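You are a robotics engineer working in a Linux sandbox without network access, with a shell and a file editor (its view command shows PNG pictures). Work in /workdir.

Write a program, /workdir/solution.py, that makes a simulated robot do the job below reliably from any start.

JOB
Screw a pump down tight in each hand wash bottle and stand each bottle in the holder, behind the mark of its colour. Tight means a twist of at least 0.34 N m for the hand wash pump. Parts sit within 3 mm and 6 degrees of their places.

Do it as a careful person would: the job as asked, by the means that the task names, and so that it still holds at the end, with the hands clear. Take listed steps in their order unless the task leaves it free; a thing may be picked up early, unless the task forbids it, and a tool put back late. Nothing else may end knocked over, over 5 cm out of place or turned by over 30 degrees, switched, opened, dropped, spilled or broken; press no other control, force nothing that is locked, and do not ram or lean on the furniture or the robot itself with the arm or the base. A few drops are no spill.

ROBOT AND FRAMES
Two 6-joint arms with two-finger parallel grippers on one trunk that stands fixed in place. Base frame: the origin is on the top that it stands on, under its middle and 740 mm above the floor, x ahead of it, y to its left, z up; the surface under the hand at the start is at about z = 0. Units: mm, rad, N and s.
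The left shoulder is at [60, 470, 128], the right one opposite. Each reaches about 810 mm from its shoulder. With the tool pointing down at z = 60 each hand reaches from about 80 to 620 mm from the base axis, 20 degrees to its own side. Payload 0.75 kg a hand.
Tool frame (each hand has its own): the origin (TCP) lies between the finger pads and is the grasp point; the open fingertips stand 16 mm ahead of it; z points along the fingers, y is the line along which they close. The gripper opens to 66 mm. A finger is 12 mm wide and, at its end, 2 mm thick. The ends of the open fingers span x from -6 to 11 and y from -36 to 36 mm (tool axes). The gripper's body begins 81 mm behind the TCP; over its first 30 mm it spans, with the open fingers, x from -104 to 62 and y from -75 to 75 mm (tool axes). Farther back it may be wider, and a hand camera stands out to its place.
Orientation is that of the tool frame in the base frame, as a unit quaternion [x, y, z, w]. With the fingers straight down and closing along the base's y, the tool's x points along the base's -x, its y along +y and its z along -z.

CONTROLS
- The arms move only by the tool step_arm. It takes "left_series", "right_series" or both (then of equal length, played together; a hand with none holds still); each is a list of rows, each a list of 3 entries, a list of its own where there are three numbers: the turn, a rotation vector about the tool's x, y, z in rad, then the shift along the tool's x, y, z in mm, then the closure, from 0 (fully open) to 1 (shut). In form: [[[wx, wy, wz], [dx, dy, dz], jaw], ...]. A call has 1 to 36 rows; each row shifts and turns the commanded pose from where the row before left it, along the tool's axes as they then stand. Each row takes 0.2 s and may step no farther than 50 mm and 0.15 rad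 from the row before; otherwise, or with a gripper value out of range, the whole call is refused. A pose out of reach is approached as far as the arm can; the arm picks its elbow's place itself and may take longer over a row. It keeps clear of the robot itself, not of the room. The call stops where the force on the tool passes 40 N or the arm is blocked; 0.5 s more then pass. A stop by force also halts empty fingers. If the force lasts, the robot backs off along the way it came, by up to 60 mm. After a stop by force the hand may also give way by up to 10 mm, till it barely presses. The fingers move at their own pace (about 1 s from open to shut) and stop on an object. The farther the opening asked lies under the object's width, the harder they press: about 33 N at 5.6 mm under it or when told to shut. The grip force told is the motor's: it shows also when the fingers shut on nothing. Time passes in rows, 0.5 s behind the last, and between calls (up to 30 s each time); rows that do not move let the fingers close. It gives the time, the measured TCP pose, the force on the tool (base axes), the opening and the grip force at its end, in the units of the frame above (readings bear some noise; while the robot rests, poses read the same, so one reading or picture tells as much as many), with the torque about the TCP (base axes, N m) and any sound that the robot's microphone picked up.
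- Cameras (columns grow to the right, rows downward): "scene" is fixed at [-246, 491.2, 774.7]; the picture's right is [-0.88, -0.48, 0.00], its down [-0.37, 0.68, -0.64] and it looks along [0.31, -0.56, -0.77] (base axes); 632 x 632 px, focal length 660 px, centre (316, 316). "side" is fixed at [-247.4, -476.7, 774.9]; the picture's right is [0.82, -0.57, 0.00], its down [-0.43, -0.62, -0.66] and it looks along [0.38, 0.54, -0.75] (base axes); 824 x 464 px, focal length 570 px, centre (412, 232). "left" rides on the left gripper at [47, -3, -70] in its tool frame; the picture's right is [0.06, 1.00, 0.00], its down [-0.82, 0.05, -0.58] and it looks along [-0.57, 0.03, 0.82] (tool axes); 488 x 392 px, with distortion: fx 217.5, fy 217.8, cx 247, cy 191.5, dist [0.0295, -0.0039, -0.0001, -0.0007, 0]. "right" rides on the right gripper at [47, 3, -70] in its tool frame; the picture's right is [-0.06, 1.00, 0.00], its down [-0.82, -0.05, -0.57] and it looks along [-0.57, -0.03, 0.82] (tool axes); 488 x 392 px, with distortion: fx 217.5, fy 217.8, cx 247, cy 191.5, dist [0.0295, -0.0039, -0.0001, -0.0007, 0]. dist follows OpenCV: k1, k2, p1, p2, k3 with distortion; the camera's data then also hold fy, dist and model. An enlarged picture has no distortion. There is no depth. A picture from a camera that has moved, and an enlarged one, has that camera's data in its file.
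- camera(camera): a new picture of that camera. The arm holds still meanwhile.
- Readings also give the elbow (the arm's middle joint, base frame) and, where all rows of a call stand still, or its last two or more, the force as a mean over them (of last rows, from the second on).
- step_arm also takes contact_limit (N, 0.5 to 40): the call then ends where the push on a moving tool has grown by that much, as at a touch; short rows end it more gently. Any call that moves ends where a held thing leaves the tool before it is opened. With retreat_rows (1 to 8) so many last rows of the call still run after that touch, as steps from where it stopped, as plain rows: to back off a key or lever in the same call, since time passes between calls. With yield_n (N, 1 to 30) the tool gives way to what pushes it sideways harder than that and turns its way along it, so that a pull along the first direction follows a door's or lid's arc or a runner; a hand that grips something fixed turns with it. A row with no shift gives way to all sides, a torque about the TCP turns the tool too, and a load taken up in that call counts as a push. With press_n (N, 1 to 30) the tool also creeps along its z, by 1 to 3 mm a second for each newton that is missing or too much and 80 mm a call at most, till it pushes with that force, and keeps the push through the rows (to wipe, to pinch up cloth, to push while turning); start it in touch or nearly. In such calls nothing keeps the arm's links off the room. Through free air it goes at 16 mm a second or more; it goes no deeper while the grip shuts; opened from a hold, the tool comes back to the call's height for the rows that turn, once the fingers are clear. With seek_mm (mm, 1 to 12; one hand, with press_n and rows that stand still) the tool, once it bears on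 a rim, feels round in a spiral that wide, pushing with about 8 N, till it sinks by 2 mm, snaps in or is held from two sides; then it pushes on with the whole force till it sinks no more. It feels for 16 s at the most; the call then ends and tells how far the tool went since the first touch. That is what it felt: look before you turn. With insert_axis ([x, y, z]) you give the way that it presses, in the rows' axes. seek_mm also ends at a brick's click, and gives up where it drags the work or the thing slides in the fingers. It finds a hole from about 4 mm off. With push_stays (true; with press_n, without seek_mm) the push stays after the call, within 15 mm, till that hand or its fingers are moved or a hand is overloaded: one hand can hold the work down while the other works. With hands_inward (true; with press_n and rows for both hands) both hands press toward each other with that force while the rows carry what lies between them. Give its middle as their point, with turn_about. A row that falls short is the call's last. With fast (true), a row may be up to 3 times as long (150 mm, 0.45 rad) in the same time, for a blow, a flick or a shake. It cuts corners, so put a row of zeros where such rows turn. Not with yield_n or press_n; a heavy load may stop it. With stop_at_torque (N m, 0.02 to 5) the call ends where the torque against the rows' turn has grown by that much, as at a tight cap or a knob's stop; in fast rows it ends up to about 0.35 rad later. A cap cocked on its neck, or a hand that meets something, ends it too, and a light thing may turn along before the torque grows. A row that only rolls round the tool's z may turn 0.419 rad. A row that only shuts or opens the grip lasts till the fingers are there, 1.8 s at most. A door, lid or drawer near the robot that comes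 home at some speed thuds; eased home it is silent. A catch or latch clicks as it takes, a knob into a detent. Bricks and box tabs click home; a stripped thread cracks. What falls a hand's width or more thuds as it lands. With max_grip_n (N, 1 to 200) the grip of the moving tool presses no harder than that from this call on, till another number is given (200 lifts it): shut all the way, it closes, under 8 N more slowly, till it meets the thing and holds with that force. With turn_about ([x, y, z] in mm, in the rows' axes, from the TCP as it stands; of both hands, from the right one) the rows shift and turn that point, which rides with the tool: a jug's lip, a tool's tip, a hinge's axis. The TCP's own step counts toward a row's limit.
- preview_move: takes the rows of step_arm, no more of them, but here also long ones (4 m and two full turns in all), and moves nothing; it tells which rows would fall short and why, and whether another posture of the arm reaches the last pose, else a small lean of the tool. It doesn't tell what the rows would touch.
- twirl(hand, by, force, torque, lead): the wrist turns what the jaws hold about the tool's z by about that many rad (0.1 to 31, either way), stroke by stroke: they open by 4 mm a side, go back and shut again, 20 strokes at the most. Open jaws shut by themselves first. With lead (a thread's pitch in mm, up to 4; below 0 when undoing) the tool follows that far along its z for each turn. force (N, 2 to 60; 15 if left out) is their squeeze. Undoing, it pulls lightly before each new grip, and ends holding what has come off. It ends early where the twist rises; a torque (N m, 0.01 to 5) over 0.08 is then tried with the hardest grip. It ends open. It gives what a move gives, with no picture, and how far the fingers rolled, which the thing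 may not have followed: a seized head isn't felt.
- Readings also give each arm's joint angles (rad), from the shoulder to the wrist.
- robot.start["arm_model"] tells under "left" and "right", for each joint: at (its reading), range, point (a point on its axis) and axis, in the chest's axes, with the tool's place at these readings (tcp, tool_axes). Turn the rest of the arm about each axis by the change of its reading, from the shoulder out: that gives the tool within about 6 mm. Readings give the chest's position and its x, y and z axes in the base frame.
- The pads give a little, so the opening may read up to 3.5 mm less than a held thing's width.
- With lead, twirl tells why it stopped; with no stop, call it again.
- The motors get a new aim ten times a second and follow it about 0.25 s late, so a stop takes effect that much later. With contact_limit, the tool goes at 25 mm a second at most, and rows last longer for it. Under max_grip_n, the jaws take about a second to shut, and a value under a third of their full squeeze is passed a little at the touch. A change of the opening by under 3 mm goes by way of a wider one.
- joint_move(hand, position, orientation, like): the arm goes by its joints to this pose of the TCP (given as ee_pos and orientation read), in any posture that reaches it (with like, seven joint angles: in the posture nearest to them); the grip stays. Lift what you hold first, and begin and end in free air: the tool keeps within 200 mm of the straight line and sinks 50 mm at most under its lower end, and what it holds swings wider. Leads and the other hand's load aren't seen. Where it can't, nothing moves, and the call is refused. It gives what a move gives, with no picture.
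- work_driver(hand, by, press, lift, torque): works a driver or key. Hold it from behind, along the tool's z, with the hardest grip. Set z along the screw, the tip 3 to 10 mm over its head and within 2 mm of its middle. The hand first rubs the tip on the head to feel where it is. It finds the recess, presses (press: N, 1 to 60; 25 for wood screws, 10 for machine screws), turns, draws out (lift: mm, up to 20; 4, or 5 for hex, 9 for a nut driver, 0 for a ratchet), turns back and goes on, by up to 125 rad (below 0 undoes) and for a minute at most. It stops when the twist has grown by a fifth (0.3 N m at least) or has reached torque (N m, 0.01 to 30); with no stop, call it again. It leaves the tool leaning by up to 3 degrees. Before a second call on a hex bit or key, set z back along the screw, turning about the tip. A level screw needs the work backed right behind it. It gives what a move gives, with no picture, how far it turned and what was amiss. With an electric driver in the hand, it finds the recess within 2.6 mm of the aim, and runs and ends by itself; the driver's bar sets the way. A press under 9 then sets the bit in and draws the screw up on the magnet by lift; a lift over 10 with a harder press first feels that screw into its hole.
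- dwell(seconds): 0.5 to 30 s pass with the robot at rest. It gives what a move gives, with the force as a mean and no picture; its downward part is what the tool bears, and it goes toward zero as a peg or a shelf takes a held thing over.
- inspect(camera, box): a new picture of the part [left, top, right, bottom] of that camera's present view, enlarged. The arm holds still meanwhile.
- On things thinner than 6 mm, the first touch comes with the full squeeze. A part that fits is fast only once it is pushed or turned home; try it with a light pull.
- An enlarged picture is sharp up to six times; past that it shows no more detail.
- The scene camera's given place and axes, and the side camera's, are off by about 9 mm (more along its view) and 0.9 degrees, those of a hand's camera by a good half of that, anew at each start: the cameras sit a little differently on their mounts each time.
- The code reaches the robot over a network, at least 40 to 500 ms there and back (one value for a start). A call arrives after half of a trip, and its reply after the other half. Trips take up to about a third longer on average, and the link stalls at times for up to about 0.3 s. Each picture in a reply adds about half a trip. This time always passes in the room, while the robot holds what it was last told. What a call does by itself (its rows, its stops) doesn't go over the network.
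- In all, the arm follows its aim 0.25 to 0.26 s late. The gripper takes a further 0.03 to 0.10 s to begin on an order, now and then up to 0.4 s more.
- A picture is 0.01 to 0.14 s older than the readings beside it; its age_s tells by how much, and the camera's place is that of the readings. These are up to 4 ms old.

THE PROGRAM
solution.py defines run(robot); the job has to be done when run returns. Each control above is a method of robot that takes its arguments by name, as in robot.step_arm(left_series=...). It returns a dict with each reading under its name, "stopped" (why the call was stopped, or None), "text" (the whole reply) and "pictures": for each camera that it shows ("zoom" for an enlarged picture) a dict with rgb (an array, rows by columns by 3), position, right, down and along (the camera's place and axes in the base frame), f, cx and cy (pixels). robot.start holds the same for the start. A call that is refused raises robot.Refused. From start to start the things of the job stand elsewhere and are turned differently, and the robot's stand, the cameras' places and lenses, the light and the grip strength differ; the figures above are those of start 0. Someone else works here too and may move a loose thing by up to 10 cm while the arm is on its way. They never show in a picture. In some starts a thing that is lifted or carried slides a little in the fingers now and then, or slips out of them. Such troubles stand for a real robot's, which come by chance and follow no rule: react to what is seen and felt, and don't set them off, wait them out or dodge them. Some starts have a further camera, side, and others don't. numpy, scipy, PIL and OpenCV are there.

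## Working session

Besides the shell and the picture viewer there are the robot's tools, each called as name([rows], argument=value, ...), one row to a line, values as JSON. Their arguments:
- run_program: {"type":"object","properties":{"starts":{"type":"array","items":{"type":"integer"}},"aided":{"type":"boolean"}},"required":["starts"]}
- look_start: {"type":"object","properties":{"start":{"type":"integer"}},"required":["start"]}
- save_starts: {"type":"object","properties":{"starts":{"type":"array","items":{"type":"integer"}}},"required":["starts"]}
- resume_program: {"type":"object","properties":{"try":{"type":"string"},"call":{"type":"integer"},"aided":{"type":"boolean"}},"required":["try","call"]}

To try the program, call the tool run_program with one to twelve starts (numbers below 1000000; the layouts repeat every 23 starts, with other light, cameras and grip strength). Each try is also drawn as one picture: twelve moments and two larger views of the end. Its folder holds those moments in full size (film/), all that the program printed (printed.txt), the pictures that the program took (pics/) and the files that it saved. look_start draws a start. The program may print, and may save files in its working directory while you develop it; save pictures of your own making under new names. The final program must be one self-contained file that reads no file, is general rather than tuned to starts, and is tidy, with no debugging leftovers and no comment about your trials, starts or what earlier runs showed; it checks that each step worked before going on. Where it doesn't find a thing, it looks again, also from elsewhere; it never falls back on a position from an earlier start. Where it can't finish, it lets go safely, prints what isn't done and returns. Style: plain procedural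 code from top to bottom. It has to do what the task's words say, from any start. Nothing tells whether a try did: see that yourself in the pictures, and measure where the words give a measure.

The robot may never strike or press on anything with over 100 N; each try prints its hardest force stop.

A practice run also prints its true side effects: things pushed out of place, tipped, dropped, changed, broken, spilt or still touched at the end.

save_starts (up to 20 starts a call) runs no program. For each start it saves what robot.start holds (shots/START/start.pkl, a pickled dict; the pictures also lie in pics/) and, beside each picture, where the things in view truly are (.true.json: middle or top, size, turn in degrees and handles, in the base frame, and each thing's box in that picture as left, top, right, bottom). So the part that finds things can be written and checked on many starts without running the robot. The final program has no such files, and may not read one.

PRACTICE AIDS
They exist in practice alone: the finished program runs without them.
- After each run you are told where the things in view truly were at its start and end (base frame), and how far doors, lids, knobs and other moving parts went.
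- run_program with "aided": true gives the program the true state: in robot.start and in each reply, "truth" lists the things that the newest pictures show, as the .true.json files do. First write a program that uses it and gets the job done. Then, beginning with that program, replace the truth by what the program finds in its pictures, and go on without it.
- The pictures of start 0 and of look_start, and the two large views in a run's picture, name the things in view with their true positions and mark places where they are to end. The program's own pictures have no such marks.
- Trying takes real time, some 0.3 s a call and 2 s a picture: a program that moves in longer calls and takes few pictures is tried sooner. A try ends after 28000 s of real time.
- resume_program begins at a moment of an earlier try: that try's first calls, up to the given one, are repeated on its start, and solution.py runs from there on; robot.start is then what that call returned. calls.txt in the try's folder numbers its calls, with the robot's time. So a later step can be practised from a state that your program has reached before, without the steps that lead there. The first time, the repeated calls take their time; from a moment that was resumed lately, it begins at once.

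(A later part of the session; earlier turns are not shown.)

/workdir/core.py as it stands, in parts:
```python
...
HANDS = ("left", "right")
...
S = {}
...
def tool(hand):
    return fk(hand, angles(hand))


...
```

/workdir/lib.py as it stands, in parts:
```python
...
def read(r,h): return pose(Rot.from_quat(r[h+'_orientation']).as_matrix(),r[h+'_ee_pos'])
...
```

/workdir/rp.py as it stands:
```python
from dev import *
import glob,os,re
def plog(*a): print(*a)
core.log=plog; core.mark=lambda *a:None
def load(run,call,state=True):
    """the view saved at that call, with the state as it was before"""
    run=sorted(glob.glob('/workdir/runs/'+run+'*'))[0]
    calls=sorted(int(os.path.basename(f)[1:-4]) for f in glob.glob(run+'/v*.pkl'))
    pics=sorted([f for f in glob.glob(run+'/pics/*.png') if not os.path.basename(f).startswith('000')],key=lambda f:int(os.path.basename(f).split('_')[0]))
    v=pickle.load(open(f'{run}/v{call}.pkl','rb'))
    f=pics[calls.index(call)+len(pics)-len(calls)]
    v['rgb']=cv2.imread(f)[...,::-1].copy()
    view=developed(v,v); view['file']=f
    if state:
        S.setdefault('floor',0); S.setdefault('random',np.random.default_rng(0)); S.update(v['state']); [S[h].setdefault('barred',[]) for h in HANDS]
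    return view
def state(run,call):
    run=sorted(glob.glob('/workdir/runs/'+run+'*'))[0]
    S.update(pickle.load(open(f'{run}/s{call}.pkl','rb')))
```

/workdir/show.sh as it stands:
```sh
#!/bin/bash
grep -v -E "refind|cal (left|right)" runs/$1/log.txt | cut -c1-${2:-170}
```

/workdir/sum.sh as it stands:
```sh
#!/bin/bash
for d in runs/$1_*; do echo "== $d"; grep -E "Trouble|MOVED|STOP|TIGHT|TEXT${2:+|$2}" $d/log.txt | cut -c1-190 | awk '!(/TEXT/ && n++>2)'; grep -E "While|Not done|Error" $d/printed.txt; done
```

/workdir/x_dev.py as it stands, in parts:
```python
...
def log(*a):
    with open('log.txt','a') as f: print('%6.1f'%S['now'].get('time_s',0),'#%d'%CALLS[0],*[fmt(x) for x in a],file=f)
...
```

run_program(starts=[1,3,6,8,15,16,17,18,21])

```text
start 1: the program ran to its end; ended at 1914 s after 1136 calls; force stops 0; side effects: none; picture: runs/028_start1/film.png
truly, at the start (base frame, mm): bottle holder middle [229.0, 90.0, 14.0], turned 94.0 degrees; hand wash bottle middle [184.0, -84.0, 56.0], turned -143.0 degrees; hand wash bottle middle [28.0, 134.0, 56.0], turned -76.0 degrees; hand wash pump middle [106.0, 286.0, 11.0], turned -76.0 degrees; hand wash pump middle [175.0, -297.0, 11.0], turned -93.0 degrees; hand wash leaflet middle [456.0, 79.0, 133.0], turned -98.0 degrees
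truly, at the end (base frame, mm): bottle holder middle [229.0, 90.0, 14.0], turned 94.0 degrees; hand wash bottle middle [224.0, 41.0, 64.0], turned 36.0 degrees; hand wash bottle middle [218.0, 139.0, 64.0], turned 159.0 degrees; hand wash pump middle [217.0, 153.0, 80.0], turned 93.0 degrees; hand wash pump middle [224.0, 54.0, 80.0], turned 94.0 degrees
Trouble: the blue bottle is not where it was
Trouble: the pump in the purple bottle does not get tight
Both pumps are tight and both bottles stand in the holder.

start 3: the program ran to its end; ended at 1045 s after 497 calls; force stops 0; side effects: none; picture: runs/028_start3/film.png
truly, at the start (base frame, mm): bottle holder middle [206.0, 40.0, 14.0], turned -84.0 degrees; hand wash bottle middle [193.0, -127.0, 56.0], turned -25.0 degrees; hand wash bottle middle [-3.0, 130.0, 56.0], turned -90.0 degrees; hand wash pump middle [204.0, 215.0, 11.0], turned -80.0 degrees; hand wash pump middle [175.0, -272.0, 11.0], turned -62.0 degrees; hand wash leaflet middle [421.0, -9.0, 133.0], turned -88.0 degrees
truly, at the end (base frame, mm): bottle holder middle [206.0, 40.0, 14.0], turned -84.0 degrees; hand wash bottle middle [206.0, 89.0, 64.0], turned -112.0 degrees; hand wash bottle middle [216.0, -8.0, 64.0], turned -23.0 degrees; hand wash pump middle [217.0, -22.0, 80.0], turned -84.0 degrees; hand wash pump middle [206.0, 76.0, 80.0], turned -89.0 degrees
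Both pumps are tight and both bottles stand in the holder.

start 6: the program ran to its end; ended at 832 s after 484 calls; force stops 0; side effects: none; picture: runs/028_start6/film.png
truly, at the start (base frame, mm): bottle holder middle [163.0, -66.0, 14.0], turned -101.0 degrees; hand wash bottle middle [20.0, -141.0, 56.0], turned -68.0 degrees; hand wash bottle middle [188.0, 123.0, 56.0], turned -122.0 degrees; hand wash pump middle [46.0, 133.0, 11.0], turned -140.0 degrees; hand wash pump middle [129.0, -347.0, 11.0], turned -106.0 degrees; hand wash leaflet middle [422.0, 36.0, 133.0], turned -82.0 degrees
truly, at the end (base frame, mm): bottle holder middle [163.0, -66.0, 14.0], turned -101.0 degrees; hand wash bottle middle [177.0, -20.0, 64.0], turned -106.0 degrees; hand wash bottle middle [159.0, -115.0, 64.0], turned -111.0 degrees; hand wash pump middle [157.0, -128.0, 80.0], turned -102.0 degrees; hand wash pump middle [174.0, -34.0, 80.0], turned -101.0 degrees
Both pumps are tight and both bottles stand in the holder.

start 8: the program ran to its end; ended at 1261 s after 665 calls; force stops 0; side effects: none; picture: runs/028_start8/film.png
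truly, at the start (base frame, mm): bottle holder middle [184.0, -58.0, 14.0], turned -87.0 degrees; hand wash bottle middle [65.0, -139.0, 56.0], turned -70.0 degrees; hand wash bottle middle [105.0, 128.0, 56.0], turned -34.0 degrees; hand wash pump middle [166.0, 248.0, 11.0], turned -105.0 degrees; hand wash pump middle [126.0, -275.0, 11.0], turned -90.0 degrees; hand wash leaflet middle [386.0, -48.0, 133.0], turned -100.0 degrees
truly, at the end (base frame, mm): bottle holder middle [184.0, -58.0, 14.0], turned -87.0 degrees; hand wash bottle middle [186.0, -11.0, 64.0], turned -95.0 degrees; hand wash bottle middle [191.0, -105.0, 64.0], turned 4.0 degrees; hand wash pump middle [191.0, -118.0, 80.0], turned -87.0 degrees; hand wash pump middle [187.0, -25.0, 80.0], turned -87.0 degrees
Trouble: the left arm was stopped on its way: stopped in row 7 (left hand): the held thing left the tool; the commanded pose is now the measured one
Trouble: the left hand lost its hold on the pump
Both pumps are tight and both bottles stand in the holder.

start 15: the program ran to its end; ended at 868 s after 454 calls; force stops 0; side effects: none; picture: runs/028_start15/film.png
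truly, at the start (base frame, mm): bottle holder middle [193.0, 66.0, 14.0], turned -97.0 degrees; hand wash bottle middle [3.0, -124.0, 56.0], turned 160.0 degrees; hand wash bottle middle [20.0, 197.0, 56.0], turned 89.0 degrees; hand wash pump middle [84.0, 313.0, 11.0], turned -68.0 degrees; hand wash pump middle [164.0, -140.0, 11.0], turned -43.0 degrees; hand wash leaflet middle [430.0, 33.0, 133.0], turned -85.0 degrees
truly, at the end (base frame, mm): bottle holder middle [193.0, 66.0, 14.0], turned -97.0 degrees; hand wash bottle middle [205.0, 113.0, 64.0], turned 39.0 degrees; hand wash bottle middle [192.0, 20.0, 64.0], turned -150.0 degrees; hand wash pump middle [191.0, 7.0, 80.0], turned -97.0 degrees; hand wash pump middle [203.0, 99.0, 80.0], turned -98.0 degrees
Both pumps are tight and both bottles stand in the holder.

start 16: the program ran to its end; ended at 798 s after 456 calls; force stops 0; side effects: none; picture: runs/028_start16/film.png
truly, at the start (base frame, mm): bottle holder middle [238.0, 42.0, 14.0], turned -96.0 degrees; hand wash bottle middle [135.0, -112.0, 56.0], turned -87.0 degrees; hand wash bottle middle [68.0, 179.0, 56.0], turned 95.0 degrees; hand wash pump middle [162.0, 285.0, 11.0], turned -71.0 degrees; hand wash pump middle [284.0, -237.0, 11.0], turned -68.0 degrees; hand wash leaflet middle [435.0, 90.0, 133.0], turned -96.0 degrees
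truly, at the end (base frame, mm): bottle holder middle [238.0, 42.0, 14.0], turned -96.0 degrees; hand wash bottle middle [246.0, 90.0, 64.0], turned 152.0 degrees; hand wash bottle middle [240.0, -5.0, 64.0], turned 127.0 degrees; hand wash pump middle [238.0, -19.0, 80.0], turned -96.0 degrees; hand wash pump middle [245.0, 76.0, 80.0], turned -96.0 degrees; hand wash leaflet middle [435.0, 90.0, 133.0], turned -96.0 degrees
Both pumps are tight and both bottles stand in the holder.

start 17: the program ran to its end; ended at 810 s after 451 calls; force stops 0; side effects: none; picture: runs/028_start17/film.png
truly, at the start (base frame, mm): bottle holder middle [213.0, 28.0, 14.0], turned -81.0 degrees; hand wash bottle middle [34.0, -206.0, 56.0], turned 93.0 degrees; hand wash bottle middle [92.0, 151.0, 56.0], turned -130.0 degrees; hand wash pump middle [227.0, 336.0, 11.0], turned -100.0 degrees; hand wash pump middle [306.0, -244.0, 11.0], turned -87.0 degrees; hand wash leaflet middle [473.0, 41.0, 133.0], turned -94.0 degrees
truly, at the end (base frame, mm): bottle holder middle [213.0, 28.0, 14.0], turned -81.0 degrees; hand wash bottle middle [212.0, 75.0, 64.0], turned 73.0 degrees; hand wash bottle middle [226.0, -16.0, 64.0], turned -69.0 degrees; hand wash pump middle [228.0, -29.0, 80.0], turned -81.0 degrees; hand wash pump middle [214.0, 61.0, 80.0], turned -82.0 degrees
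Both pumps are tight and both bottles stand in the holder.

start 18: the program ran to its end; ended at 894 s after 489 calls; force stops 0; side effects: none; picture: runs/028_start18/film.png
truly, at the start (base frame, mm): bottle holder middle [157.0, 11.0, 14.0], turned -89.0 degrees; hand wash bottle middle [100.0, -147.0, 56.0], turned -121.0 degrees; hand wash bottle middle [189.0, 186.0, 56.0], turned -78.0 degrees; hand wash pump middle [135.0, 322.0, 11.0], turned -137.0 degrees; hand wash pump middle [229.0, -203.0, 11.0], turned -67.0 degrees; hand wash leaflet middle [467.0, -28.0, 133.0], turned -90.0 degrees
truly, at the end (base frame, mm): bottle holder middle [157.0, 11.0, 14.0], turned -89.0 degrees; hand wash bottle middle [160.0, 58.0, 64.0], turned 121.0 degrees; hand wash bottle middle [163.0, -36.0, 64.0], turned 40.0 degrees; hand wash pump middle [163.0, -50.0, 80.0], turned -89.0 degrees; hand wash pump middle [160.0, 44.0, 80.0], turned -89.0 degrees
Both pumps are tight and both bottles stand in the holder.

start 21: the program ran to its end; ended at 939 s after 528 calls; force stops 0; side effects: none; picture: runs/028_start21/film.png
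truly, at the start (base frame, mm): bottle holder middle [210.0, 17.0, 14.0], turned -83.0 degrees; hand wash bottle middle [0.0, -160.0, 56.0], turned -166.0 degrees; hand wash bottle middle [18.0, 130.0, 56.0], turned -125.0 degrees; hand wash pump middle [170.0, 252.0, 11.0], turned -83.0 degrees; hand wash pump middle [216.0, -162.0, 11.0], turned -98.0 degrees; hand wash leaflet middle [421.0, -45.0, 133.0], turned -90.0 degrees
truly, at the end (base frame, mm): bottle holder middle [210.0, 17.0, 14.0], turned -83.0 degrees; hand wash bottle middle [209.0, 66.0, 64.0], turned -170.0 degrees; hand wash bottle middle [221.0, -31.0, 64.0], turned -80.0 degrees; hand wash pump middle [222.0, -45.0, 80.0], turned -82.0 degrees; hand wash pump middle [210.0, 52.0, 80.0], turned -83.0 degrees
Trouble: the left arm was stopped on its way: stopped in row 9 (left hand): the held thing left the tool; the commanded pose is now the measured one
Both pumps are tight and both bottles stand in the holder.
```

```bash
cd /workdir && ./sum.sh 028
```

```text
== runs/028_start1
 726.5 #382 Trouble: the blue bottle is not where it was @ work>fit_pump>screw>sight_collar>sight
1491.3 #874 Trouble: the pump in the purple bottle does not get tight @ work>fit_pump>screw
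1645.8 #976 TIGHT blue bottle 0.58 0.43 106.35
1775.2 #1055 TIGHT purple bottle 0.52 0.40 108.20
== runs/028_start15
 448.4 #210 TIGHT blue bottle 0.60 0.42 108.46
 705.1 #362 TIGHT purple bottle 0.56 0.41 106.56
== runs/028_start16
 428.3 #224 TIGHT blue bottle 0.51 0.40 107.49
 661.3 #368 TIGHT purple bottle 0.51 0.41 107.60
== runs/028_start17
 364.6 #183 TIGHT blue bottle 0.58 0.41 108.02
 678.2 #368 TIGHT purple bottle 0.54 0.40 107.79
== runs/028_start18
 417.2 #202 TIGHT blue bottle 0.52 0.41 107.99
 751.5 #405 TIGHT purple bottle 0.55 0.42 108.54
== runs/028_start21
 469.2 #242 TIGHT blue bottle 0.56 0.40 108.56
 555.9 #290    STOP stopped in row 9 (left hand): the held thing left the tool; the commanded pose is now the measured one
 555.9 #290    TEXT ['stopped in row 9 (left hand): the held thing left the tool; the commanded pose is now the measured one']
 559.3 #290 Trouble: the left arm was stopped on its way: stopped in row 9 (left hand): the held thing left the tool; the commanded pose is now the measured one @ work>fit_pump>shift>carry>r
 812.2 #448 TIGHT purple bottle 0.59 0.40 107.44
== runs/028_start3
 521.6 #234 TIGHT blue bottle 0.51 0.40 107.64
 883.2 #415 TIGHT purple bottle 0.51 0.40 106.84
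== runs/028_start6
 451.2 #236 TIGHT blue bottle 0.53 0.41 108.22
 693.5 #387 TIGHT purple bottle 0.58 0.40 107.55
== runs/028_start8
 556.8 #272 TIGHT blue bottle 0.53 0.43 108.68
 652.7 #323    STOP stopped in row 7 (left hand): the held thing left the tool; the commanded pose is now the measured one
 652.7 #323    TEXT ['stopped in row 7 (left hand): the held thing left the tool; the commanded pose is now the measured one']
 656.0 #323 Trouble: the left arm was stopped on its way: stopped in row 7 (left hand): the held thing left the tool; the commanded pose is now the measured one @ work>fit_pump>shift>carry>r
1006.3 #516 Trouble: the left hand lost its hold on the pump @ work>fit_pump>screw>stroke
1092.8 #567 TIGHT purple bottle 0.61 0.48 106.81
```

```bash
cd /workdir && ./show.sh 028_start1 170 | grep -v " roll " | grep -v -E "at grip|gripped" | sed -n '1,140p'
```

```text
 171.1 #71 MARK surveyed cpu 30 {'leaflet': [456.0, 77.2, 1.4], 'holder': [227.9, 92.4, 0.1], 'blue bottle': [183.7, -83.3, -0.0], 'purple bottle': [28.3, 130.4, -0.1], '
 171.1 #71 STATION blue bottle first pump right [ 175. -135.    0.] -2.34
 171.1 #71 SHIFT blue bottle right [ 175. -135.    0.] 18.00 True [  0.    -3.14  -0.     0.     0.   114.95]
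 197.9 #78 sight right blue bottle ([183.38 -83.43  -0.08] [-0.29 -0.15 -0.03] 0.94 116)
 203.0 #80 sight right blue bottle ([183.39 -82.89  -0.13] [ 0.02  0.54 -0.05] 0.96 113)
 214.1 #89 in hand blue bottle [ 0.16 -0.14  0.41 -0.03  1.41 -0.08] [184.02 -80.56  18.06] 0.92 87 F [ 0.4  0.8 -4.5] M [ 0.06 -0.02  0.04] w 24.40 33.10
 218.1 #92 in hand blue bottle [ 0.08  0.09 -0.17 -0.28  0.31 -0.05] [ 176.15 -135.44   17.87] 0.93 86 F [ 1.8  3.3 -1.7] M [ 0.04  0.   -0.02] w 23.90 32.50
 222.4 #94 down [-0.27 -3.29 -0.41] F [-0.5 -1.4  6.2] M [-0.15 -0.05  0.  ] w 23.90 32.90
 227.1 #98 sight right blue bottle ([ 174.58 -139.08   -0.29] [-0.15 -0.8  -0.29] 0.95 114)
 241.9 #106 sight left blue bottle ([ 174.88 -138.35    0.81] [0.29 0.73 1.1 ] 0.88 126)
 244.3 #108 sight left blue bottle ([ 174.67 -138.57    0.83] [-0.21 -0.22  0.02] 0.94 121)
 253.6 #115 MARK steadied blue bottle cpu 41 {'leaflet': [456.0, 77.2, 1.4], 'holder': [227.9, 92.4, 0.1], 'blue bottle': [174.7, -138.6, 0.8], 'purple bottle': [28.3, 13
 265.1 #122 sight right first pump ([ 138.93 -280.66   14.41] [ 0.05 -0.31 -1.33] 1.00 142)
 267.7 #124 sight right first pump ([ 139.06 -280.79   14.51] [ 0.13 -0.13  0.1 ] 1.00 128)
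 277.4 #131 in hand first pump [ 0.19  0.02 -0.57 -0.08  1.14  0.13] [ 119.1  -276.54   45.49] 1.00 96 F [ 1.2 -0.5 -2.9] M [0.07 0.   0.03] w 29.80 32.40
 290.9 #135 in hand first pump [ 3.88  3.9  -3.1   1.54  0.53 -0.5 ] [ 175.11 -141.8   230.17] 0.94 133 F [0.  0.8 0.5] M [-0.04 -0.03 -0.08] w 29.70 32.70
 290.9 #136 neck [3.25 0.32 0.82] 0.89 124
 296.9 #139 in hand first pump [ 0.7  -0.32 -0.23  0.12  0.12 -0.12] [ 178.41 -142.52  196.98] 0.98 129 F [-0.3  0.3  1. ] M [-0.08 -0.01 -0.01] w 29.70 33.50
 301.4 #141 in hand first pump [ 0.04  0.09 -0.1   0.04  0.05  0.06] [ 179.19 -140.06  149.5 ] 0.99 118 F [-0.6 -0.6  0.5] M [-0.07 -0.03 -0.05] w 29.70 32.50
 309.7 #146 in hand first pump [ 0.01 -0.4  -0.12  0.07  0.01 -0.03] [ 178.61 -138.59  117.  ] 0.99 120 F [-0.7 -0.8  2.5] M [-0.14  0.18  0.  ] w 29.70 33.60
 322.3 #152 sight right blue bottle ([ 177.89 -137.58    0.94] [-1.41  0.31  0.94] 0.88 163)
 322.3 #152 collar [ 177.84 -138.08  117.03] [-0.01  0.01  1.  ] 1.00 82
 354.7 #173 sight right blue bottle ([ 177.08 -138.51    0.68] [-0.76 -0.43  0.68] 0.86 148)
 354.7 #173 collar [ 177.79 -138.37  117.02] [0.01 0.   1.  ] 1.00 76
 383.9 #192 sight right blue bottle ([ 177.2  -138.26    0.04] [-0.6   0.11  0.04] 0.86 157)
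 383.9 #192 collar [ 177.34 -138.14  114.88] [0.   0.01 1.  ] 1.00 81
 408.1 #211 sight right blue bottle ([ 177.19 -138.75   -0.06] [-0.16 -0.61 -0.06] 0.84 159)
 408.1 #211 collar [ 177.34 -138.16  112.88] [0. 0. 1.] 1.00 81
 408.1 #212 sight right blue bottle ([ 177.3  -138.87    0.07] [-0.04 -0.71  0.07] 0.83 159)
 408.1 #212 collar [ 177.33 -138.25  112.75] [0. 0. 1.] 1.00 81
 446.8 #238 sight right blue bottle ([ 177.86 -138.19    0.61] [0.53 0.07 0.61] 0.86 161)
 446.8 #238 collar [ 177.32 -138.63  117.63] [-0.01 -0.01  1.  ] 1.00 76
 474.9 #255 sight right blue bottle ([ 177.65 -138.39    0.19] [0.33 0.24 0.19] 0.88 169)
 474.9 #255 collar [ 177.15 -138.96  119.95] [-0.  0.  1.] 1.00 82
 502.3 #267 sight right blue bottle ([ 179.8  -137.48   -0.12] [ 2.65  1.48 -0.12] 0.86 173)
 502.3 #267 collar [ 179.71 -136.98  118.35] [-0.    0.01  1.  ] 0.99 81
 531.0 #281 sight right blue bottle ([ 179.63 -137.44    0.4 ] [-0.08 -0.47  0.4 ] 0.82 176)
 531.0 #281 collar [ 180.93 -135.77  117.61] [0.01 0.02 1.  ] 0.99 81
 560.9 #296 sight right blue bottle ([ 182.04 -135.42    0.34] [1.11 0.35 0.34] 0.79 175)
 560.9 #296 collar [ 182.7  -134.79  117.24] [0.02 0.02 1.  ] 1.00 81
 592.0 #312 sight right blue bottle ([ 183.43 -133.89    0.39] [0.73 0.9  0.39] 0.84 172)
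 592.0 #312 collar [ 183.63 -134.08  117.5 ] [0.02 0.03 1.  ] 1.00 81
 623.6 #328 sight right blue bottle ([ 184.   -133.45    0.33] [0.37 0.63 0.33] 0.84 169)
 623.6 #328 collar [ 184.51 -133.68  117.45] [0.03 0.03 1.  ] 1.00 80
 652.2 #341 sight right blue bottle ([ 184.4  -132.64    0.37] [-0.11  1.03  0.37] 0.84 169)
 652.2 #341 collar [ 185.18 -132.88  117.46] [0.04 0.03 1.  ] 0.99 80
 683.6 #357 sight right blue bottle ([ 185.35 -132.27    0.28] [0.17 0.61 0.28] 0.79 171)
 683.6 #357 collar [ 185.87 -132.39  118.03] [0.04 0.03 1.  ] 0.98 82
 712.2 #370 sight right blue bottle ([ 185.94 -130.89    0.02] [0.07 1.5  0.02] 0.71 171)
 712.2 #370 collar [ 186.61 -130.86  116.71] [0.04 0.03 1.  ] 0.98 81
 726.5 #381 sight right blue bottle ([ 184.05 -134.26   -0.16] [-2.56 -3.4  -0.16] 0.50 150)
 726.5 #382 Trouble: the blue bottle is not where it was @ work>fit_pump>screw>sight_collar>sight
 726.5 #382 MARK trouble cpu 56 {'leaflet': [456.0, 77.2, 1.4], 'holder': [227.9, 92.4, 0.1], 'blue bottle': [186.6, -130.9, 0.0], 'purple bottle': [28.3, 130.4, -0.1], '
 744.4 #388 MARK let go cpu 56 {'leaflet': [456.0, 77.2, 1.4], 'holder': [227.9, 92.4, 0.1], 'blue bottle': [186.6, -130.9, 0.0], 'purple bottle': [28.3, 130.4, -0.1], 's
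 748.2 #393 collar [ 178.61 -139.4   111.33] [-0.   -0.01  1.  ] 0.82 84
 756.5 #398 collar [ 26.26 134.62 114.97] [-0.02  0.    1.  ] 0.27 79
 760.4 #401 MARK surveyed cpu 59 {'leaflet': [455.5, 78.6, 1.2], 'holder': [227.6, 93.5, 0.0], 'blue bottle': [178.0, -140.8, -0.0], 'purple bottle': [27.7, 124.9, -0.0],
 760.4 #401 STATION purple bottle second pump left [ -5. 150.   0.] 2.76
 760.4 #401 SHIFT purple bottle left [ -5. 150.   0.] 18.00 True [  1.57   2.72   0.     0.     0.   114.96]
 771.6 #408 sight left purple bottle ([ 27.39 134.21   0.24] [-0.27  9.35  0.28] 0.96 113)
 776.4 #410 sight left purple bottle ([ 27.   134.38   0.15] [-0.39  0.17 -0.09] 0.96 112)
 787.4 #419 in hand purple bottle [ 0.04 -0.55 -1.02 -1.13 -1.25 -0.91] [ 27.99 132.08  20.74] 0.93 86 F [ 0.6  0.9 -4. ] M [-0.05  0.01 -0.04] w 24.00 32.70
 792.0 #422 in hand purple bottle [-0.24  0.07 -0.19 -0.1  -0.3   0.08] [ -4.83 148.82  19.51] 0.93 85 F [-0.2 -3.8 -0.2] M [ 0.06  0.03 -0.04] w 24.00 33.00
 798.7 #426 down [-0.43  0.61  0.98] F [1.1 2.4 6.1] M [-0.04 -0.03  0.02] w 24.00 33.20
 804.2 #430 sight left purple bottle ([ -5.25 150.88   0.17] [0.18 0.27 0.17] 0.96 113)
 821.7 #442 sight right purple bottle ([ -5.12 151.02   1.54] [0.13 0.14 1.37] 0.90 127)
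 824.0 #444 sight right purple bottle ([ -4.82 150.82   0.46] [ 0.3  -0.2  -1.08] 0.90 121)
 833.2 #451 MARK steadied purple bottle cpu 68 {'leaflet': [455.5, 78.6, 1.2], 'holder': [227.6, 93.5, 0.0], 'blue bottle': [178.0, -140.8, -0.0], 'purple bottle': [-4.8,
 845.1 #457 sight left second pump ([ 67.81 291.4   15.63] [ 0.5   0.45 -0.26] 1.00 140)
 849.7 #461 sight left second pump ([ 67.93 291.72  15.44] [ 0.12  0.32 -0.19] 1.00 124)
 861.4 #470 in hand second pump [-0.18  0.13  0.05 -0.26  0.16 -0.32] [ 47.83 287.57  46.55] 0.99 91 F [ 0.2  0.4 -3.2] M [-0.08 -0.01 -0.04] w 29.80 32.70
 876.2 #474 in hand second pump [ 1.88  0.48 -0.82 -0.46  0.17 -0.51] [ -8.56 149.37 229.05] 0.96 116 F [-1.4 -1.2  0.7] M [0.02 0.01 0.09] w 29.70 33.00
 876.2 #475 neck [ 1.13 -1.23  0.41] 0.92 121
 883.4 #479 in hand second pump [ 0.73 -1.21 -0.11 -0.1   0.04  0.2 ] [ -6.21 147.74 196.94] 0.99 115 F [-0.8 -0.7  1.8] M [ 0.03 -0.03  0.02] w 29.70 32.80
 888.2 #481 in hand second pump [-0.16  0.32 -0.21  0.06  0.04 -0.06] [ -2.91 149.37 149.63] 0.97 102 F [-0.6 -0.1  1.6] M [ 0.08 -0.02  0.06] w 29.70 33.10
 898.6 #488 in hand second pump [ 0.53 -0.86  0.18  0.03 -0.09  0.12] [ -3.64 147.6  120.77] 0.97 102 F [-0.4  0.9  9.1] M [ 0.12 -0.07  0.04] w 29.70 33.40
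 898.6 #488 circle 1.50
 904.0 #490 in hand second pump [ 0.21 -0.08  0.07  0.03  0.01 -0.08] [ -1.86 151.14 117.73] 0.95 104 F [-2.4 -4.8  0. ] M [-0.05 -0.11 -0.03] w 29.70 32.60
 904.0 #490 circle 2.50
 909.5 #492 in hand second pump [-0.03 -0.15  0.06 -0.03  0.01  0.08] [ -1.46 151.2  115.37] 0.96 103 F [-2.1 -7.  -2.3] M [ 0.03  0.09 -0.17] w 29.70 33.20
 929.0 #499 sight left purple bottle ([ -1.51 151.44   0.76] [-0.21  0.56  0.76] 0.95 164)
 929.0 #499 collar [ -2.74 151.42 115.87] [-0.01  0.01  1.  ] 1.00 82
 968.7 #526 sight left purple bottle ([ -3.06 150.44   0.31] [-0.32 -0.98  0.31] 0.95 147)
 968.7 #526 collar [ -2.92 150.5  113.57] [-0.  0.  1.] 0.99 74
 999.8 #545 sight left purple bottle ([ -3.1  150.11  -0.08] [-0.18 -0.39 -0.08] 0.94 159)
 999.8 #545 collar [ -3.07 150.15 110.96] [-0. -0.  1.] 1.00 81
1014.4 #556 sight left purple bottle ([ -2.68 150.11   0.01] [ 0.39 -0.04  0.01] 0.84 157)
1014.4 #556 collar [ -2.7  150.2  109.84] [-0.01 -0.    1.  ] 1.00 81
1014.4 #557 sight left purple bottle ([ -2.73 150.28   0.08] [-0.03  0.09  0.08] 0.85 157)
1014.4 #557 collar [ -2.73 150.32 109.68] [-0.01 -0.    1.  ] 1.00 81
1045.3 #576 sight left purple bottle ([ -2.97 150.68   0.92] [-0.24  0.36  0.92] 0.88 150)
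1045.3 #576 collar [ -2.62 150.79 113.52] [-0.    0.01  1.  ] 1.00 75
1076.8 #597 sight left purple bottle ([ -2.15 150.96   0.42] [0.47 0.17 0.42] 0.82 154)
1076.8 #597 collar [ -2.14 150.87 115.56] [-0.01 -0.    1.  ] 0.99 80
1104.8 #614 sight left purple bottle ([ -1.83 150.73   0.04] [ 0.31 -0.14  0.04] 0.88 148)
1104.8 #614 collar [ -1.91 151.08 114.11] [-0.    0.01  1.  ] 1.00 75
1137.0 #635 sight left purple bottle ([ -1.71 150.58   0.06] [ 0.21 -0.5   0.06] 0.90 157)
1137.0 #635 collar [ -1.65 150.71 112.05] [-0.   -0.01  1.  ] 1.00 80
1152.1 #647 sight left purple bottle ([ -1.07 150.72   0.12] [0.58 0.01 0.12] 0.83 161)
1152.1 #647 collar [ -1.38 150.89 111.1 ] [-0.01  0.    1.  ] 1.00 82
1154.2 #649 sight left purple bottle ([ -0.92 150.53   0.19] [ 0.46 -0.36  0.19] 0.85 158)
1154.2 #649 collar [ -1.29 150.7  110.98] [-0.01  0.    1.  ] 1.00 81
1188.8 #672 sight left purple bottle ([ -1.89 150.2    0.56] [-0.6  -0.5   0.56] 0.83 150)
1188.8 #672 collar [ -1.65 150.28 113.99] [0. 0. 1.] 1.00 75
1220.9 #693 sight left purple bottle ([ -2.15 150.89   0.34] [-0.5   0.61  0.34] 0.80 155)
1220.9 #693 collar [ -2.23 150.9  115.83] [-0.01  0.    1.  ] 1.00 81
1251.8 #713 sight left purple bottle ([ -1.97 150.77   0.24] [ 0.26 -0.14  0.24] 0.84 150)
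1251.8 #713 collar [ -1.8  150.89 114.81] [0. 0. 1.] 1.00 76
1280.6 #731 sight left purple bottle ([ -1.51 149.81  -0.21] [ 0.29 -1.08 -0.21] 0.90 156)
1280.6 #731 collar [ -1.58 149.69 111.62] [-0.   -0.01  1.  ] 1.00 81
1297.9 #745 sight left purple bottle ([ -0.79 150.26  -0.03] [ 0.78  0.56 -0.03] 0.86 157)
1297.9 #745 collar [ -0.98 150.26 110.34] [-0.01  0.    1.  ] 1.00 80
1297.9 #746 sight left purple bottle ([ -0.81 150.37   0.1 ] [0.17 0.11 0.1 ] 0.86 158)
1297.9 #746 collar [ -0.96 150.39 110.15] [-0.01 -0.    1.  ] 1.00 80
1331.4 #768 sight left purple bottle ([ -1.71 150.59   0.78] [-0.74  0.2   0.78] 0.85 150)
1331.4 #768 collar [ -1.3  150.88 114.01] [-0.  0.  1.] 1.00 76
1360.5 #786 sight left purple bottle ([ -0.12 151.37   0.39] [1.18 0.49 0.39] 0.79 156)
1360.5 #786 collar [ -0.23 151.41 115.96] [-0.01 -0.    1.  ] 1.00 80
1390.0 #805 sight left purple bottle ([ -0.62 150.54  -0.04] [-0.38 -0.87 -0.04] 0.88 151)
1390.0 #805 collar [ -0.74 151.01 114.26] [-0.01  0.01  1.  ] 1.00 76
1419.0 #823 sight left purple bottle ([ -0.86 150.19  -0.25] [-0.12 -0.82 -0.25] 0.95 156)
1419.0 #823 collar [ -0.81 150.4  111.27] [-0. -0.  1.] 0.99 81
1434.6 #835 sight left purple bottle ([ -0.82 150.5   -0.26] [-0.01  0.1  -0.26] 0.84 157)
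1434.6 #835 collar [ -0.55 150.48 109.78] [-0. -0.  1.] 1.00 80
1436.7 #837 sight left purple bottle ([ -1.14 150.11   0.05] [-0.59 -0.37  0.05] 0.85 159)
1436.7 #837 collar [ -0.81 150.18 109.81] [-0. -0.  1.] 1.00 80
1467.3 #856 sight left purple bottle ([ -1.93 150.43   0.85] [-1.12  0.24  0.85] 0.86 150)
1467.3 #856 collar [ -1.66 150.62 113.66] [-0.    0.01  1.  ] 1.00 75
1491.3 #874 Trouble: the pump in the purple bottle does not get tight @ work>fit_pump>screw
1491.3 #874 MARK trouble cpu 94 {'leaflet': [455.5, 78.6, 1.2], 'holder': [227.6, 93.5, 0.0], 'blue bottle': [178.0, -140.8, -0.0], 'purple bottle': [-1.7, 150.6, 0.0]}
1513.1 #883 MARK let go cpu 94 {'leaflet': [455.5, 78.6, 1.2], 'holder': [227.6, 93.5, 0.0], 'blue bottle': [178.0, -140.8, -0.0], 'purple bottle': [-1.7, 150.6, 0.0]}
1531.8 #899 collar [ 179.44 -139.73  111.03] [0.   0.01 1.  ] 0.95 109
1544.2 #905 collar [ -1.17 150.42 112.  ] [-0.01  0.    1.  ] 0.94 84
1548.0 #908 MARK surveyed cpu 101 {'leaflet': [453.9, 83.3, -1.7], 'holder': [226.8, 92.7, 0.1], 'purple bottle': [-1.2, 143.5, -0.0], 'blue bottle': [177.8, -140.5, -0.0
1548.0 #908 STATION blue bottle None right [ 177.85 -140.54   -0.  ] -2.34
1562.9 #917 sight left blue bottle ([ 180.23 -138.34    0.99] [2.39 2.2  1.  ] 0.78 195)
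1565.4 #919 sight left blue bottle ([ 179.75 -138.8     0.66] [-0.49 -0.46 -0.33] 0.67 195)
1575.0 #926 MARK steadied blue bottle cpu 105 {'leaflet': [453.9, 83.3, -1.7], 'holder': [226.8, 92.7, 0.1], 'purple bottle': [-1.2, 143.5, -0.0], 'blue bottle': [179.7, 
1581.0 #929 sight right blue bottle ([ 178.64 -139.69   -0.16] [-1.11 -0.89 -0.82] 0.92 137)
1581.0 #929 collar [ 178.67 -139.76  110.77] [ 0.01 -0.    1.  ] 1.00 80
```

```bash
cd /workdir && cat > a.py <<'E'
from rp import *
for d in sorted(glob.glob('runs/028_*')+glob.glob('runs/025_*')):
    out=[]; prev=None; first=None
    for c in sorted(int(os.path.basename(f)[1:-4]) for f in glob.glob(d+'/v*.pkl')):
        S.update(pickle.load(open(f'{d}/v{c}.pkl','rb'))['state'])
        hs=[h for h in HANDS if S[h]['steadies']]
        if not hs:
            if prev is not None: out.append('%s z %s F %s'%(hh[0],np.array([seq[0],seq[len(seq)//2],seq[-1],max(seq)]).round(1),np.round(F,1)))
            prev=None; continue
        hh=hs[0]; z=tool(hh)[2,3]
        if prev is None: seq=[]; F=S['now'][hh+'_contact_force'][2]
        seq.append(z); prev=z
    tight=re.findall(r'TIGHT.* ([\d.]+)\n',open(d+'/log.txt').read())
    print(d[5:],' | '.join(out),tight)
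E
python3 a.py; grep -E "at grip|gripped" runs/028_start1/log.txt | head -8 | cut -c1-150
```

```text
025_start11 l z [53.8 54.2 53.7 54.2] F 1.1 | r z [53.2 53.1 53.  53.2] F 2.6 ['107.40', '107.17']
025_start12 l z [52.1 52.3 52.3 52.3] F 2.5 | r z [51.6 51.6 51.5 51.6] F 2.4 ['108.36', '106.95']
025_start13 l z [52.2 52.1 51.8 52.2] F 2.2 | r z [50.2 50.3 49.9 50.3] F 1.7 ['107.60', '107.30']
025_start14 l z [51.8 51.9 51.7 51.9] F 2.8 | r z [52.3 52.4 52.1 52.4] F -0.6 ['107.87', '105.60']
025_start15 l z [54.  54.  53.8 54. ] F 3.6 | r z [50.9 50.9 50.8 51. ] F -0.2 ['108.10', '107.11']
025_start18 l z [51.1 51.1 51.7 51.7] F -0.6 | r z [52.5 52.7 52.8 52.9] F 2.2 | l z [52.2 52.2 52.4 52.4] F 1.3 | r z [53.4 53.4 53.4 53.4] F 1.9 | r z [51.8 51.8 51.8 51.8] F 2.8 ['108.62']
025_start19 l z [53.2 53.3 52.8 53.8] F 1.0 | r z [52.8 52.8 52.5 53. ] F 0.8 ['107.46', '107.13']
025_start20 l z [53.3 53.2 53.2 53.3] F 1.4 | r z [53.5 53.5 53.4 53.5] F 2.6 ['107.35', '106.88']
025_start22 l z [53.5 53.4 53.3 53.5] F 3.4 | r z [51.4 51.4 51.1 51.6] F 3.2 ['108.42', '107.53']
025_start4 l z [51.9 51.9 51.9 52.1] F 1.2 | r z [52.1 52.  51.6 52.1] F 2.5 ['107.92', '107.71']
025_start6 l z [50.2 50.3 50.1 50.3] F 0.2 | r z [51.8 51.8 51.6 51.8] F 1.5 ['108.32', '107.06']
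025_start9 l z [52.5 52.6 52.4 52.6] F 1.1 | r z [50.2 50.8 50.3 50.8] F -0.5 ['106.86', '107.36']
028_start1 l z [54.7 60.  58.9 61.9] F -0.1 | r z [52.2 55.6 55.2 56.4] F 0.5 | l z [52.7 52.8 52.8 52.8] F 2.1 | r z [48.  48.1 48.5 48.6] F -0.4 ['106.35', '108.20']
028_start15 l z [54.1 54.1 53.7 55. ] F 2.0 | r z [49.7 49.7 49.6 49.7] F 3.3 ['108.46', '106.56']
028_start16 l z [52.2 51.9 52.1 52.2] F 1.8 | r z [54.6 56.7 55.4 57.2] F -0.4 ['107.49', '107.60']
028_start17 l z [51.9 51.6 51.5 51.9] F 1.6 | r z [55.7 55.5 54.9 55.7] F 2.1 ['108.02', '107.79']
028_start18 l z [53.8 53.8 53.5 53.8] F 1.3 | r z [53.5 53.6 53.8 53.8] F 2.4 ['107.99', '108.54']
028_start21 l z [54.9 54.9 54.7 54.9] F 1.9 | r z [57.7 57.5 57.7 57.7] F -0.9 ['108.56', '107.44']
028_start3 l z [52.5 52.4 52.1 52.6] F 1.9 | r z [52.4 52.3 52.2 52.5] F 3.0 ['107.64', '106.84']
028_start6 l z [50.4 50.4 50.5 50.6] F 0.8 | r z [51.9 51.9 51.7 52. ] F 3.4 ['108.22', '107.55']
028_start8 l z [51.5 51.5 51.  51.5] F 3.5 | r z [51.6 52.  51.7 52. ] F 0.0 | r z [53.5 53.5 53.4 53.5] F 0.4 ['108.68', '106.81']
 210.0 #85 at grip [-0.01 -0.    0.    0.08  1.31 -0.74]
 212.1 #87 gripped [-0.01 -0.    0.    0.07  1.41 -1.03] F [ 0.25  1.47 -0.26] M [-0.02 -0.03 -0.08] w 24.40 33.20
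 251.2 #113 at grip [ 0.01 -0.    0.01 -1.07 -0.25  1.09]
 253.6 #115 gripped [ 0.    0.    0.   -0.99  0.15  0.82] F [-0.48 -0.14  0.12] M [-0.05  0.03  0.1 ] w 53.40 32.60
 272.5 #127 at grip [-0.   -0.   -0.01 -0.63  0.21 -0.62]
 274.5 #129 gripped [-0.01 -0.   -0.01 -0.67  0.88 -1.24] F [-0.09  0.81 -0.1 ] M [-0.04 -0.02  0.02] w 29.80 33.30
 327.6 #155 at grip [-0.   -0.   -0.01  0.03 -0.69 -0.39]
 329.6 #157 gripped [-0.   -0.   -0.    0.23 -0.18 -0.02] F [-0.3  -1.47  1.26] M [0.01 0.27 0.04] w 30.00 33.20
```

```bash
cd /workdir && ls && wc -l src/*.py && cat build.sh && cat x_dev.py
```

```text
C008.pkl
C015.pkl
__pycache__
a.py
all.pkl
b.py
bg
build.sh
core.py
dev.py
ed.py
em.py
guard.pkl
held.py
held0.pkl
held1.pkl
lay.py
lib.py
lib0.py
mont.py
old
p.out
p1.out
p2.out
par.sh
pics
pnp.py
pnp1.pkl
pnp10.pkl
pnp17.pkl
pnp8.pkl
pv.py
rp.py
runs
shots
show.sh
solution.py
src
start0
sum.sh
t.py
t2.py
t3.py
t4.py
v
vis.py
x1.py
x_dev.py
   95 src/10_head.py
   85 src/20_kin.py
  118 src/30_move.py
  204 src/40_room.py
  273 src/50_see.py
  142 src/55_find.py
   49 src/60_cal.py
  228 src/65_look.py
  232 src/70_plan.py
  391 src/80_work.py
  103 src/90_main.py
 1920 total
#!/bin/bash
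# build.sh [extra]: core.py = src/*.py; solution.py = core + extra
cd /workdir; cat src/*.py > core.py
if [ -n "$1" ]; then cat core.py "$@" > solution.py; else cp core.py solution.py; fi
python3 -m py_compile solution.py

import pickle,sys,time,traceback
np.set_printoptions(precision=2,suppress=True,linewidth=200)
def log(*a):
    with open('log.txt','a') as f: print('%6.1f'%S['now'].get('time_s',0),'#%d'%CALLS[0],*[fmt(x) for x in a],file=f)
def fmt(x):
    if isinstance(x,(tuple,list)): return '('+' '.join(fmt(y) for y in x)+')'
    if isinstance(x,np.ndarray) and x.shape==(4,4): return str(untwist(x))
    if isinstance(x,float): return '%.2f'%x
    return str(x)
def save_state(name='state.pkl'):
    pickle.dump({k:v for k,v in S.items() if k!='robot'},open(name,'wb'))
def mark(text):
    if 'robot' in S: save_state('s%d.pkl'%CALLS[0])
    log('MARK',text,'cpu %.0f'%time.process_time(),{n:(T[:3,3].round(1).tolist()) for n,T in S['things'].items()})
CALLS=[0]
class Counting:
    def __init__(s,r): s.r=r; s.start=r.start; s.Refused=r.Refused
    def __getattr__(s,k):
        f=getattr(s.r,k)
        def g(**kw):
            r=f(**kw); CALLS[0]+=1
            if r.get('stopped'): log('   STOP',r['stopped'])
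            known=('time_s','left_','right_','chest','left joints allow','right joints allow','stops so far')
            extra=[l for l in r.get('text','').split('\n') if l and not l.startswith(known)]
            if extra and k=='step_arm': log('   TEXT',str(extra)[:300])
            return r
        return g
def load_state(robot,path,calls=0):
    S.update(pickle.load(open(path,'rb'))); S['robot']=Counting(robot); CALLS[0]=calls
    if 'left_ee_pos' in robot.start: S['now']=robot.start
def ft(hand):
    n=S['now']; return 'F',np.array(n.get(hand+'_mean force',n[hand+'_contact_force'])),'M',np.array(n[hand+'_torque']),'w',n[hand+'_grip_width'],n[hand+'_grip_force']
def snap(*cams):
    for c in cams:
        if c in S['lens']: S['robot'].camera(camera=c)
_picture=picture
def picture(camera,points=None):
    v=_picture(camera,points)
    pickle.dump(dict({k:x for k,x in v.items() if k not in ('rgb','light','white','blue','purple')},state={k:S[k] for k in ('things','collar','tight','now','left','right')}),open('v%d.pkl'%CALLS[0],'wb'))
    return v
_let_go=let_go
def let_go():
    log('Trouble:',sys.exc_info()[1],'@','>'.join(f.name for f in traceback.extract_tb(sys.exc_info()[2])[1:])); mark('trouble'); _let_go(); mark('let go')
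_run=run
def run(robot):
    _run(Counting(robot)); mark('end')
```

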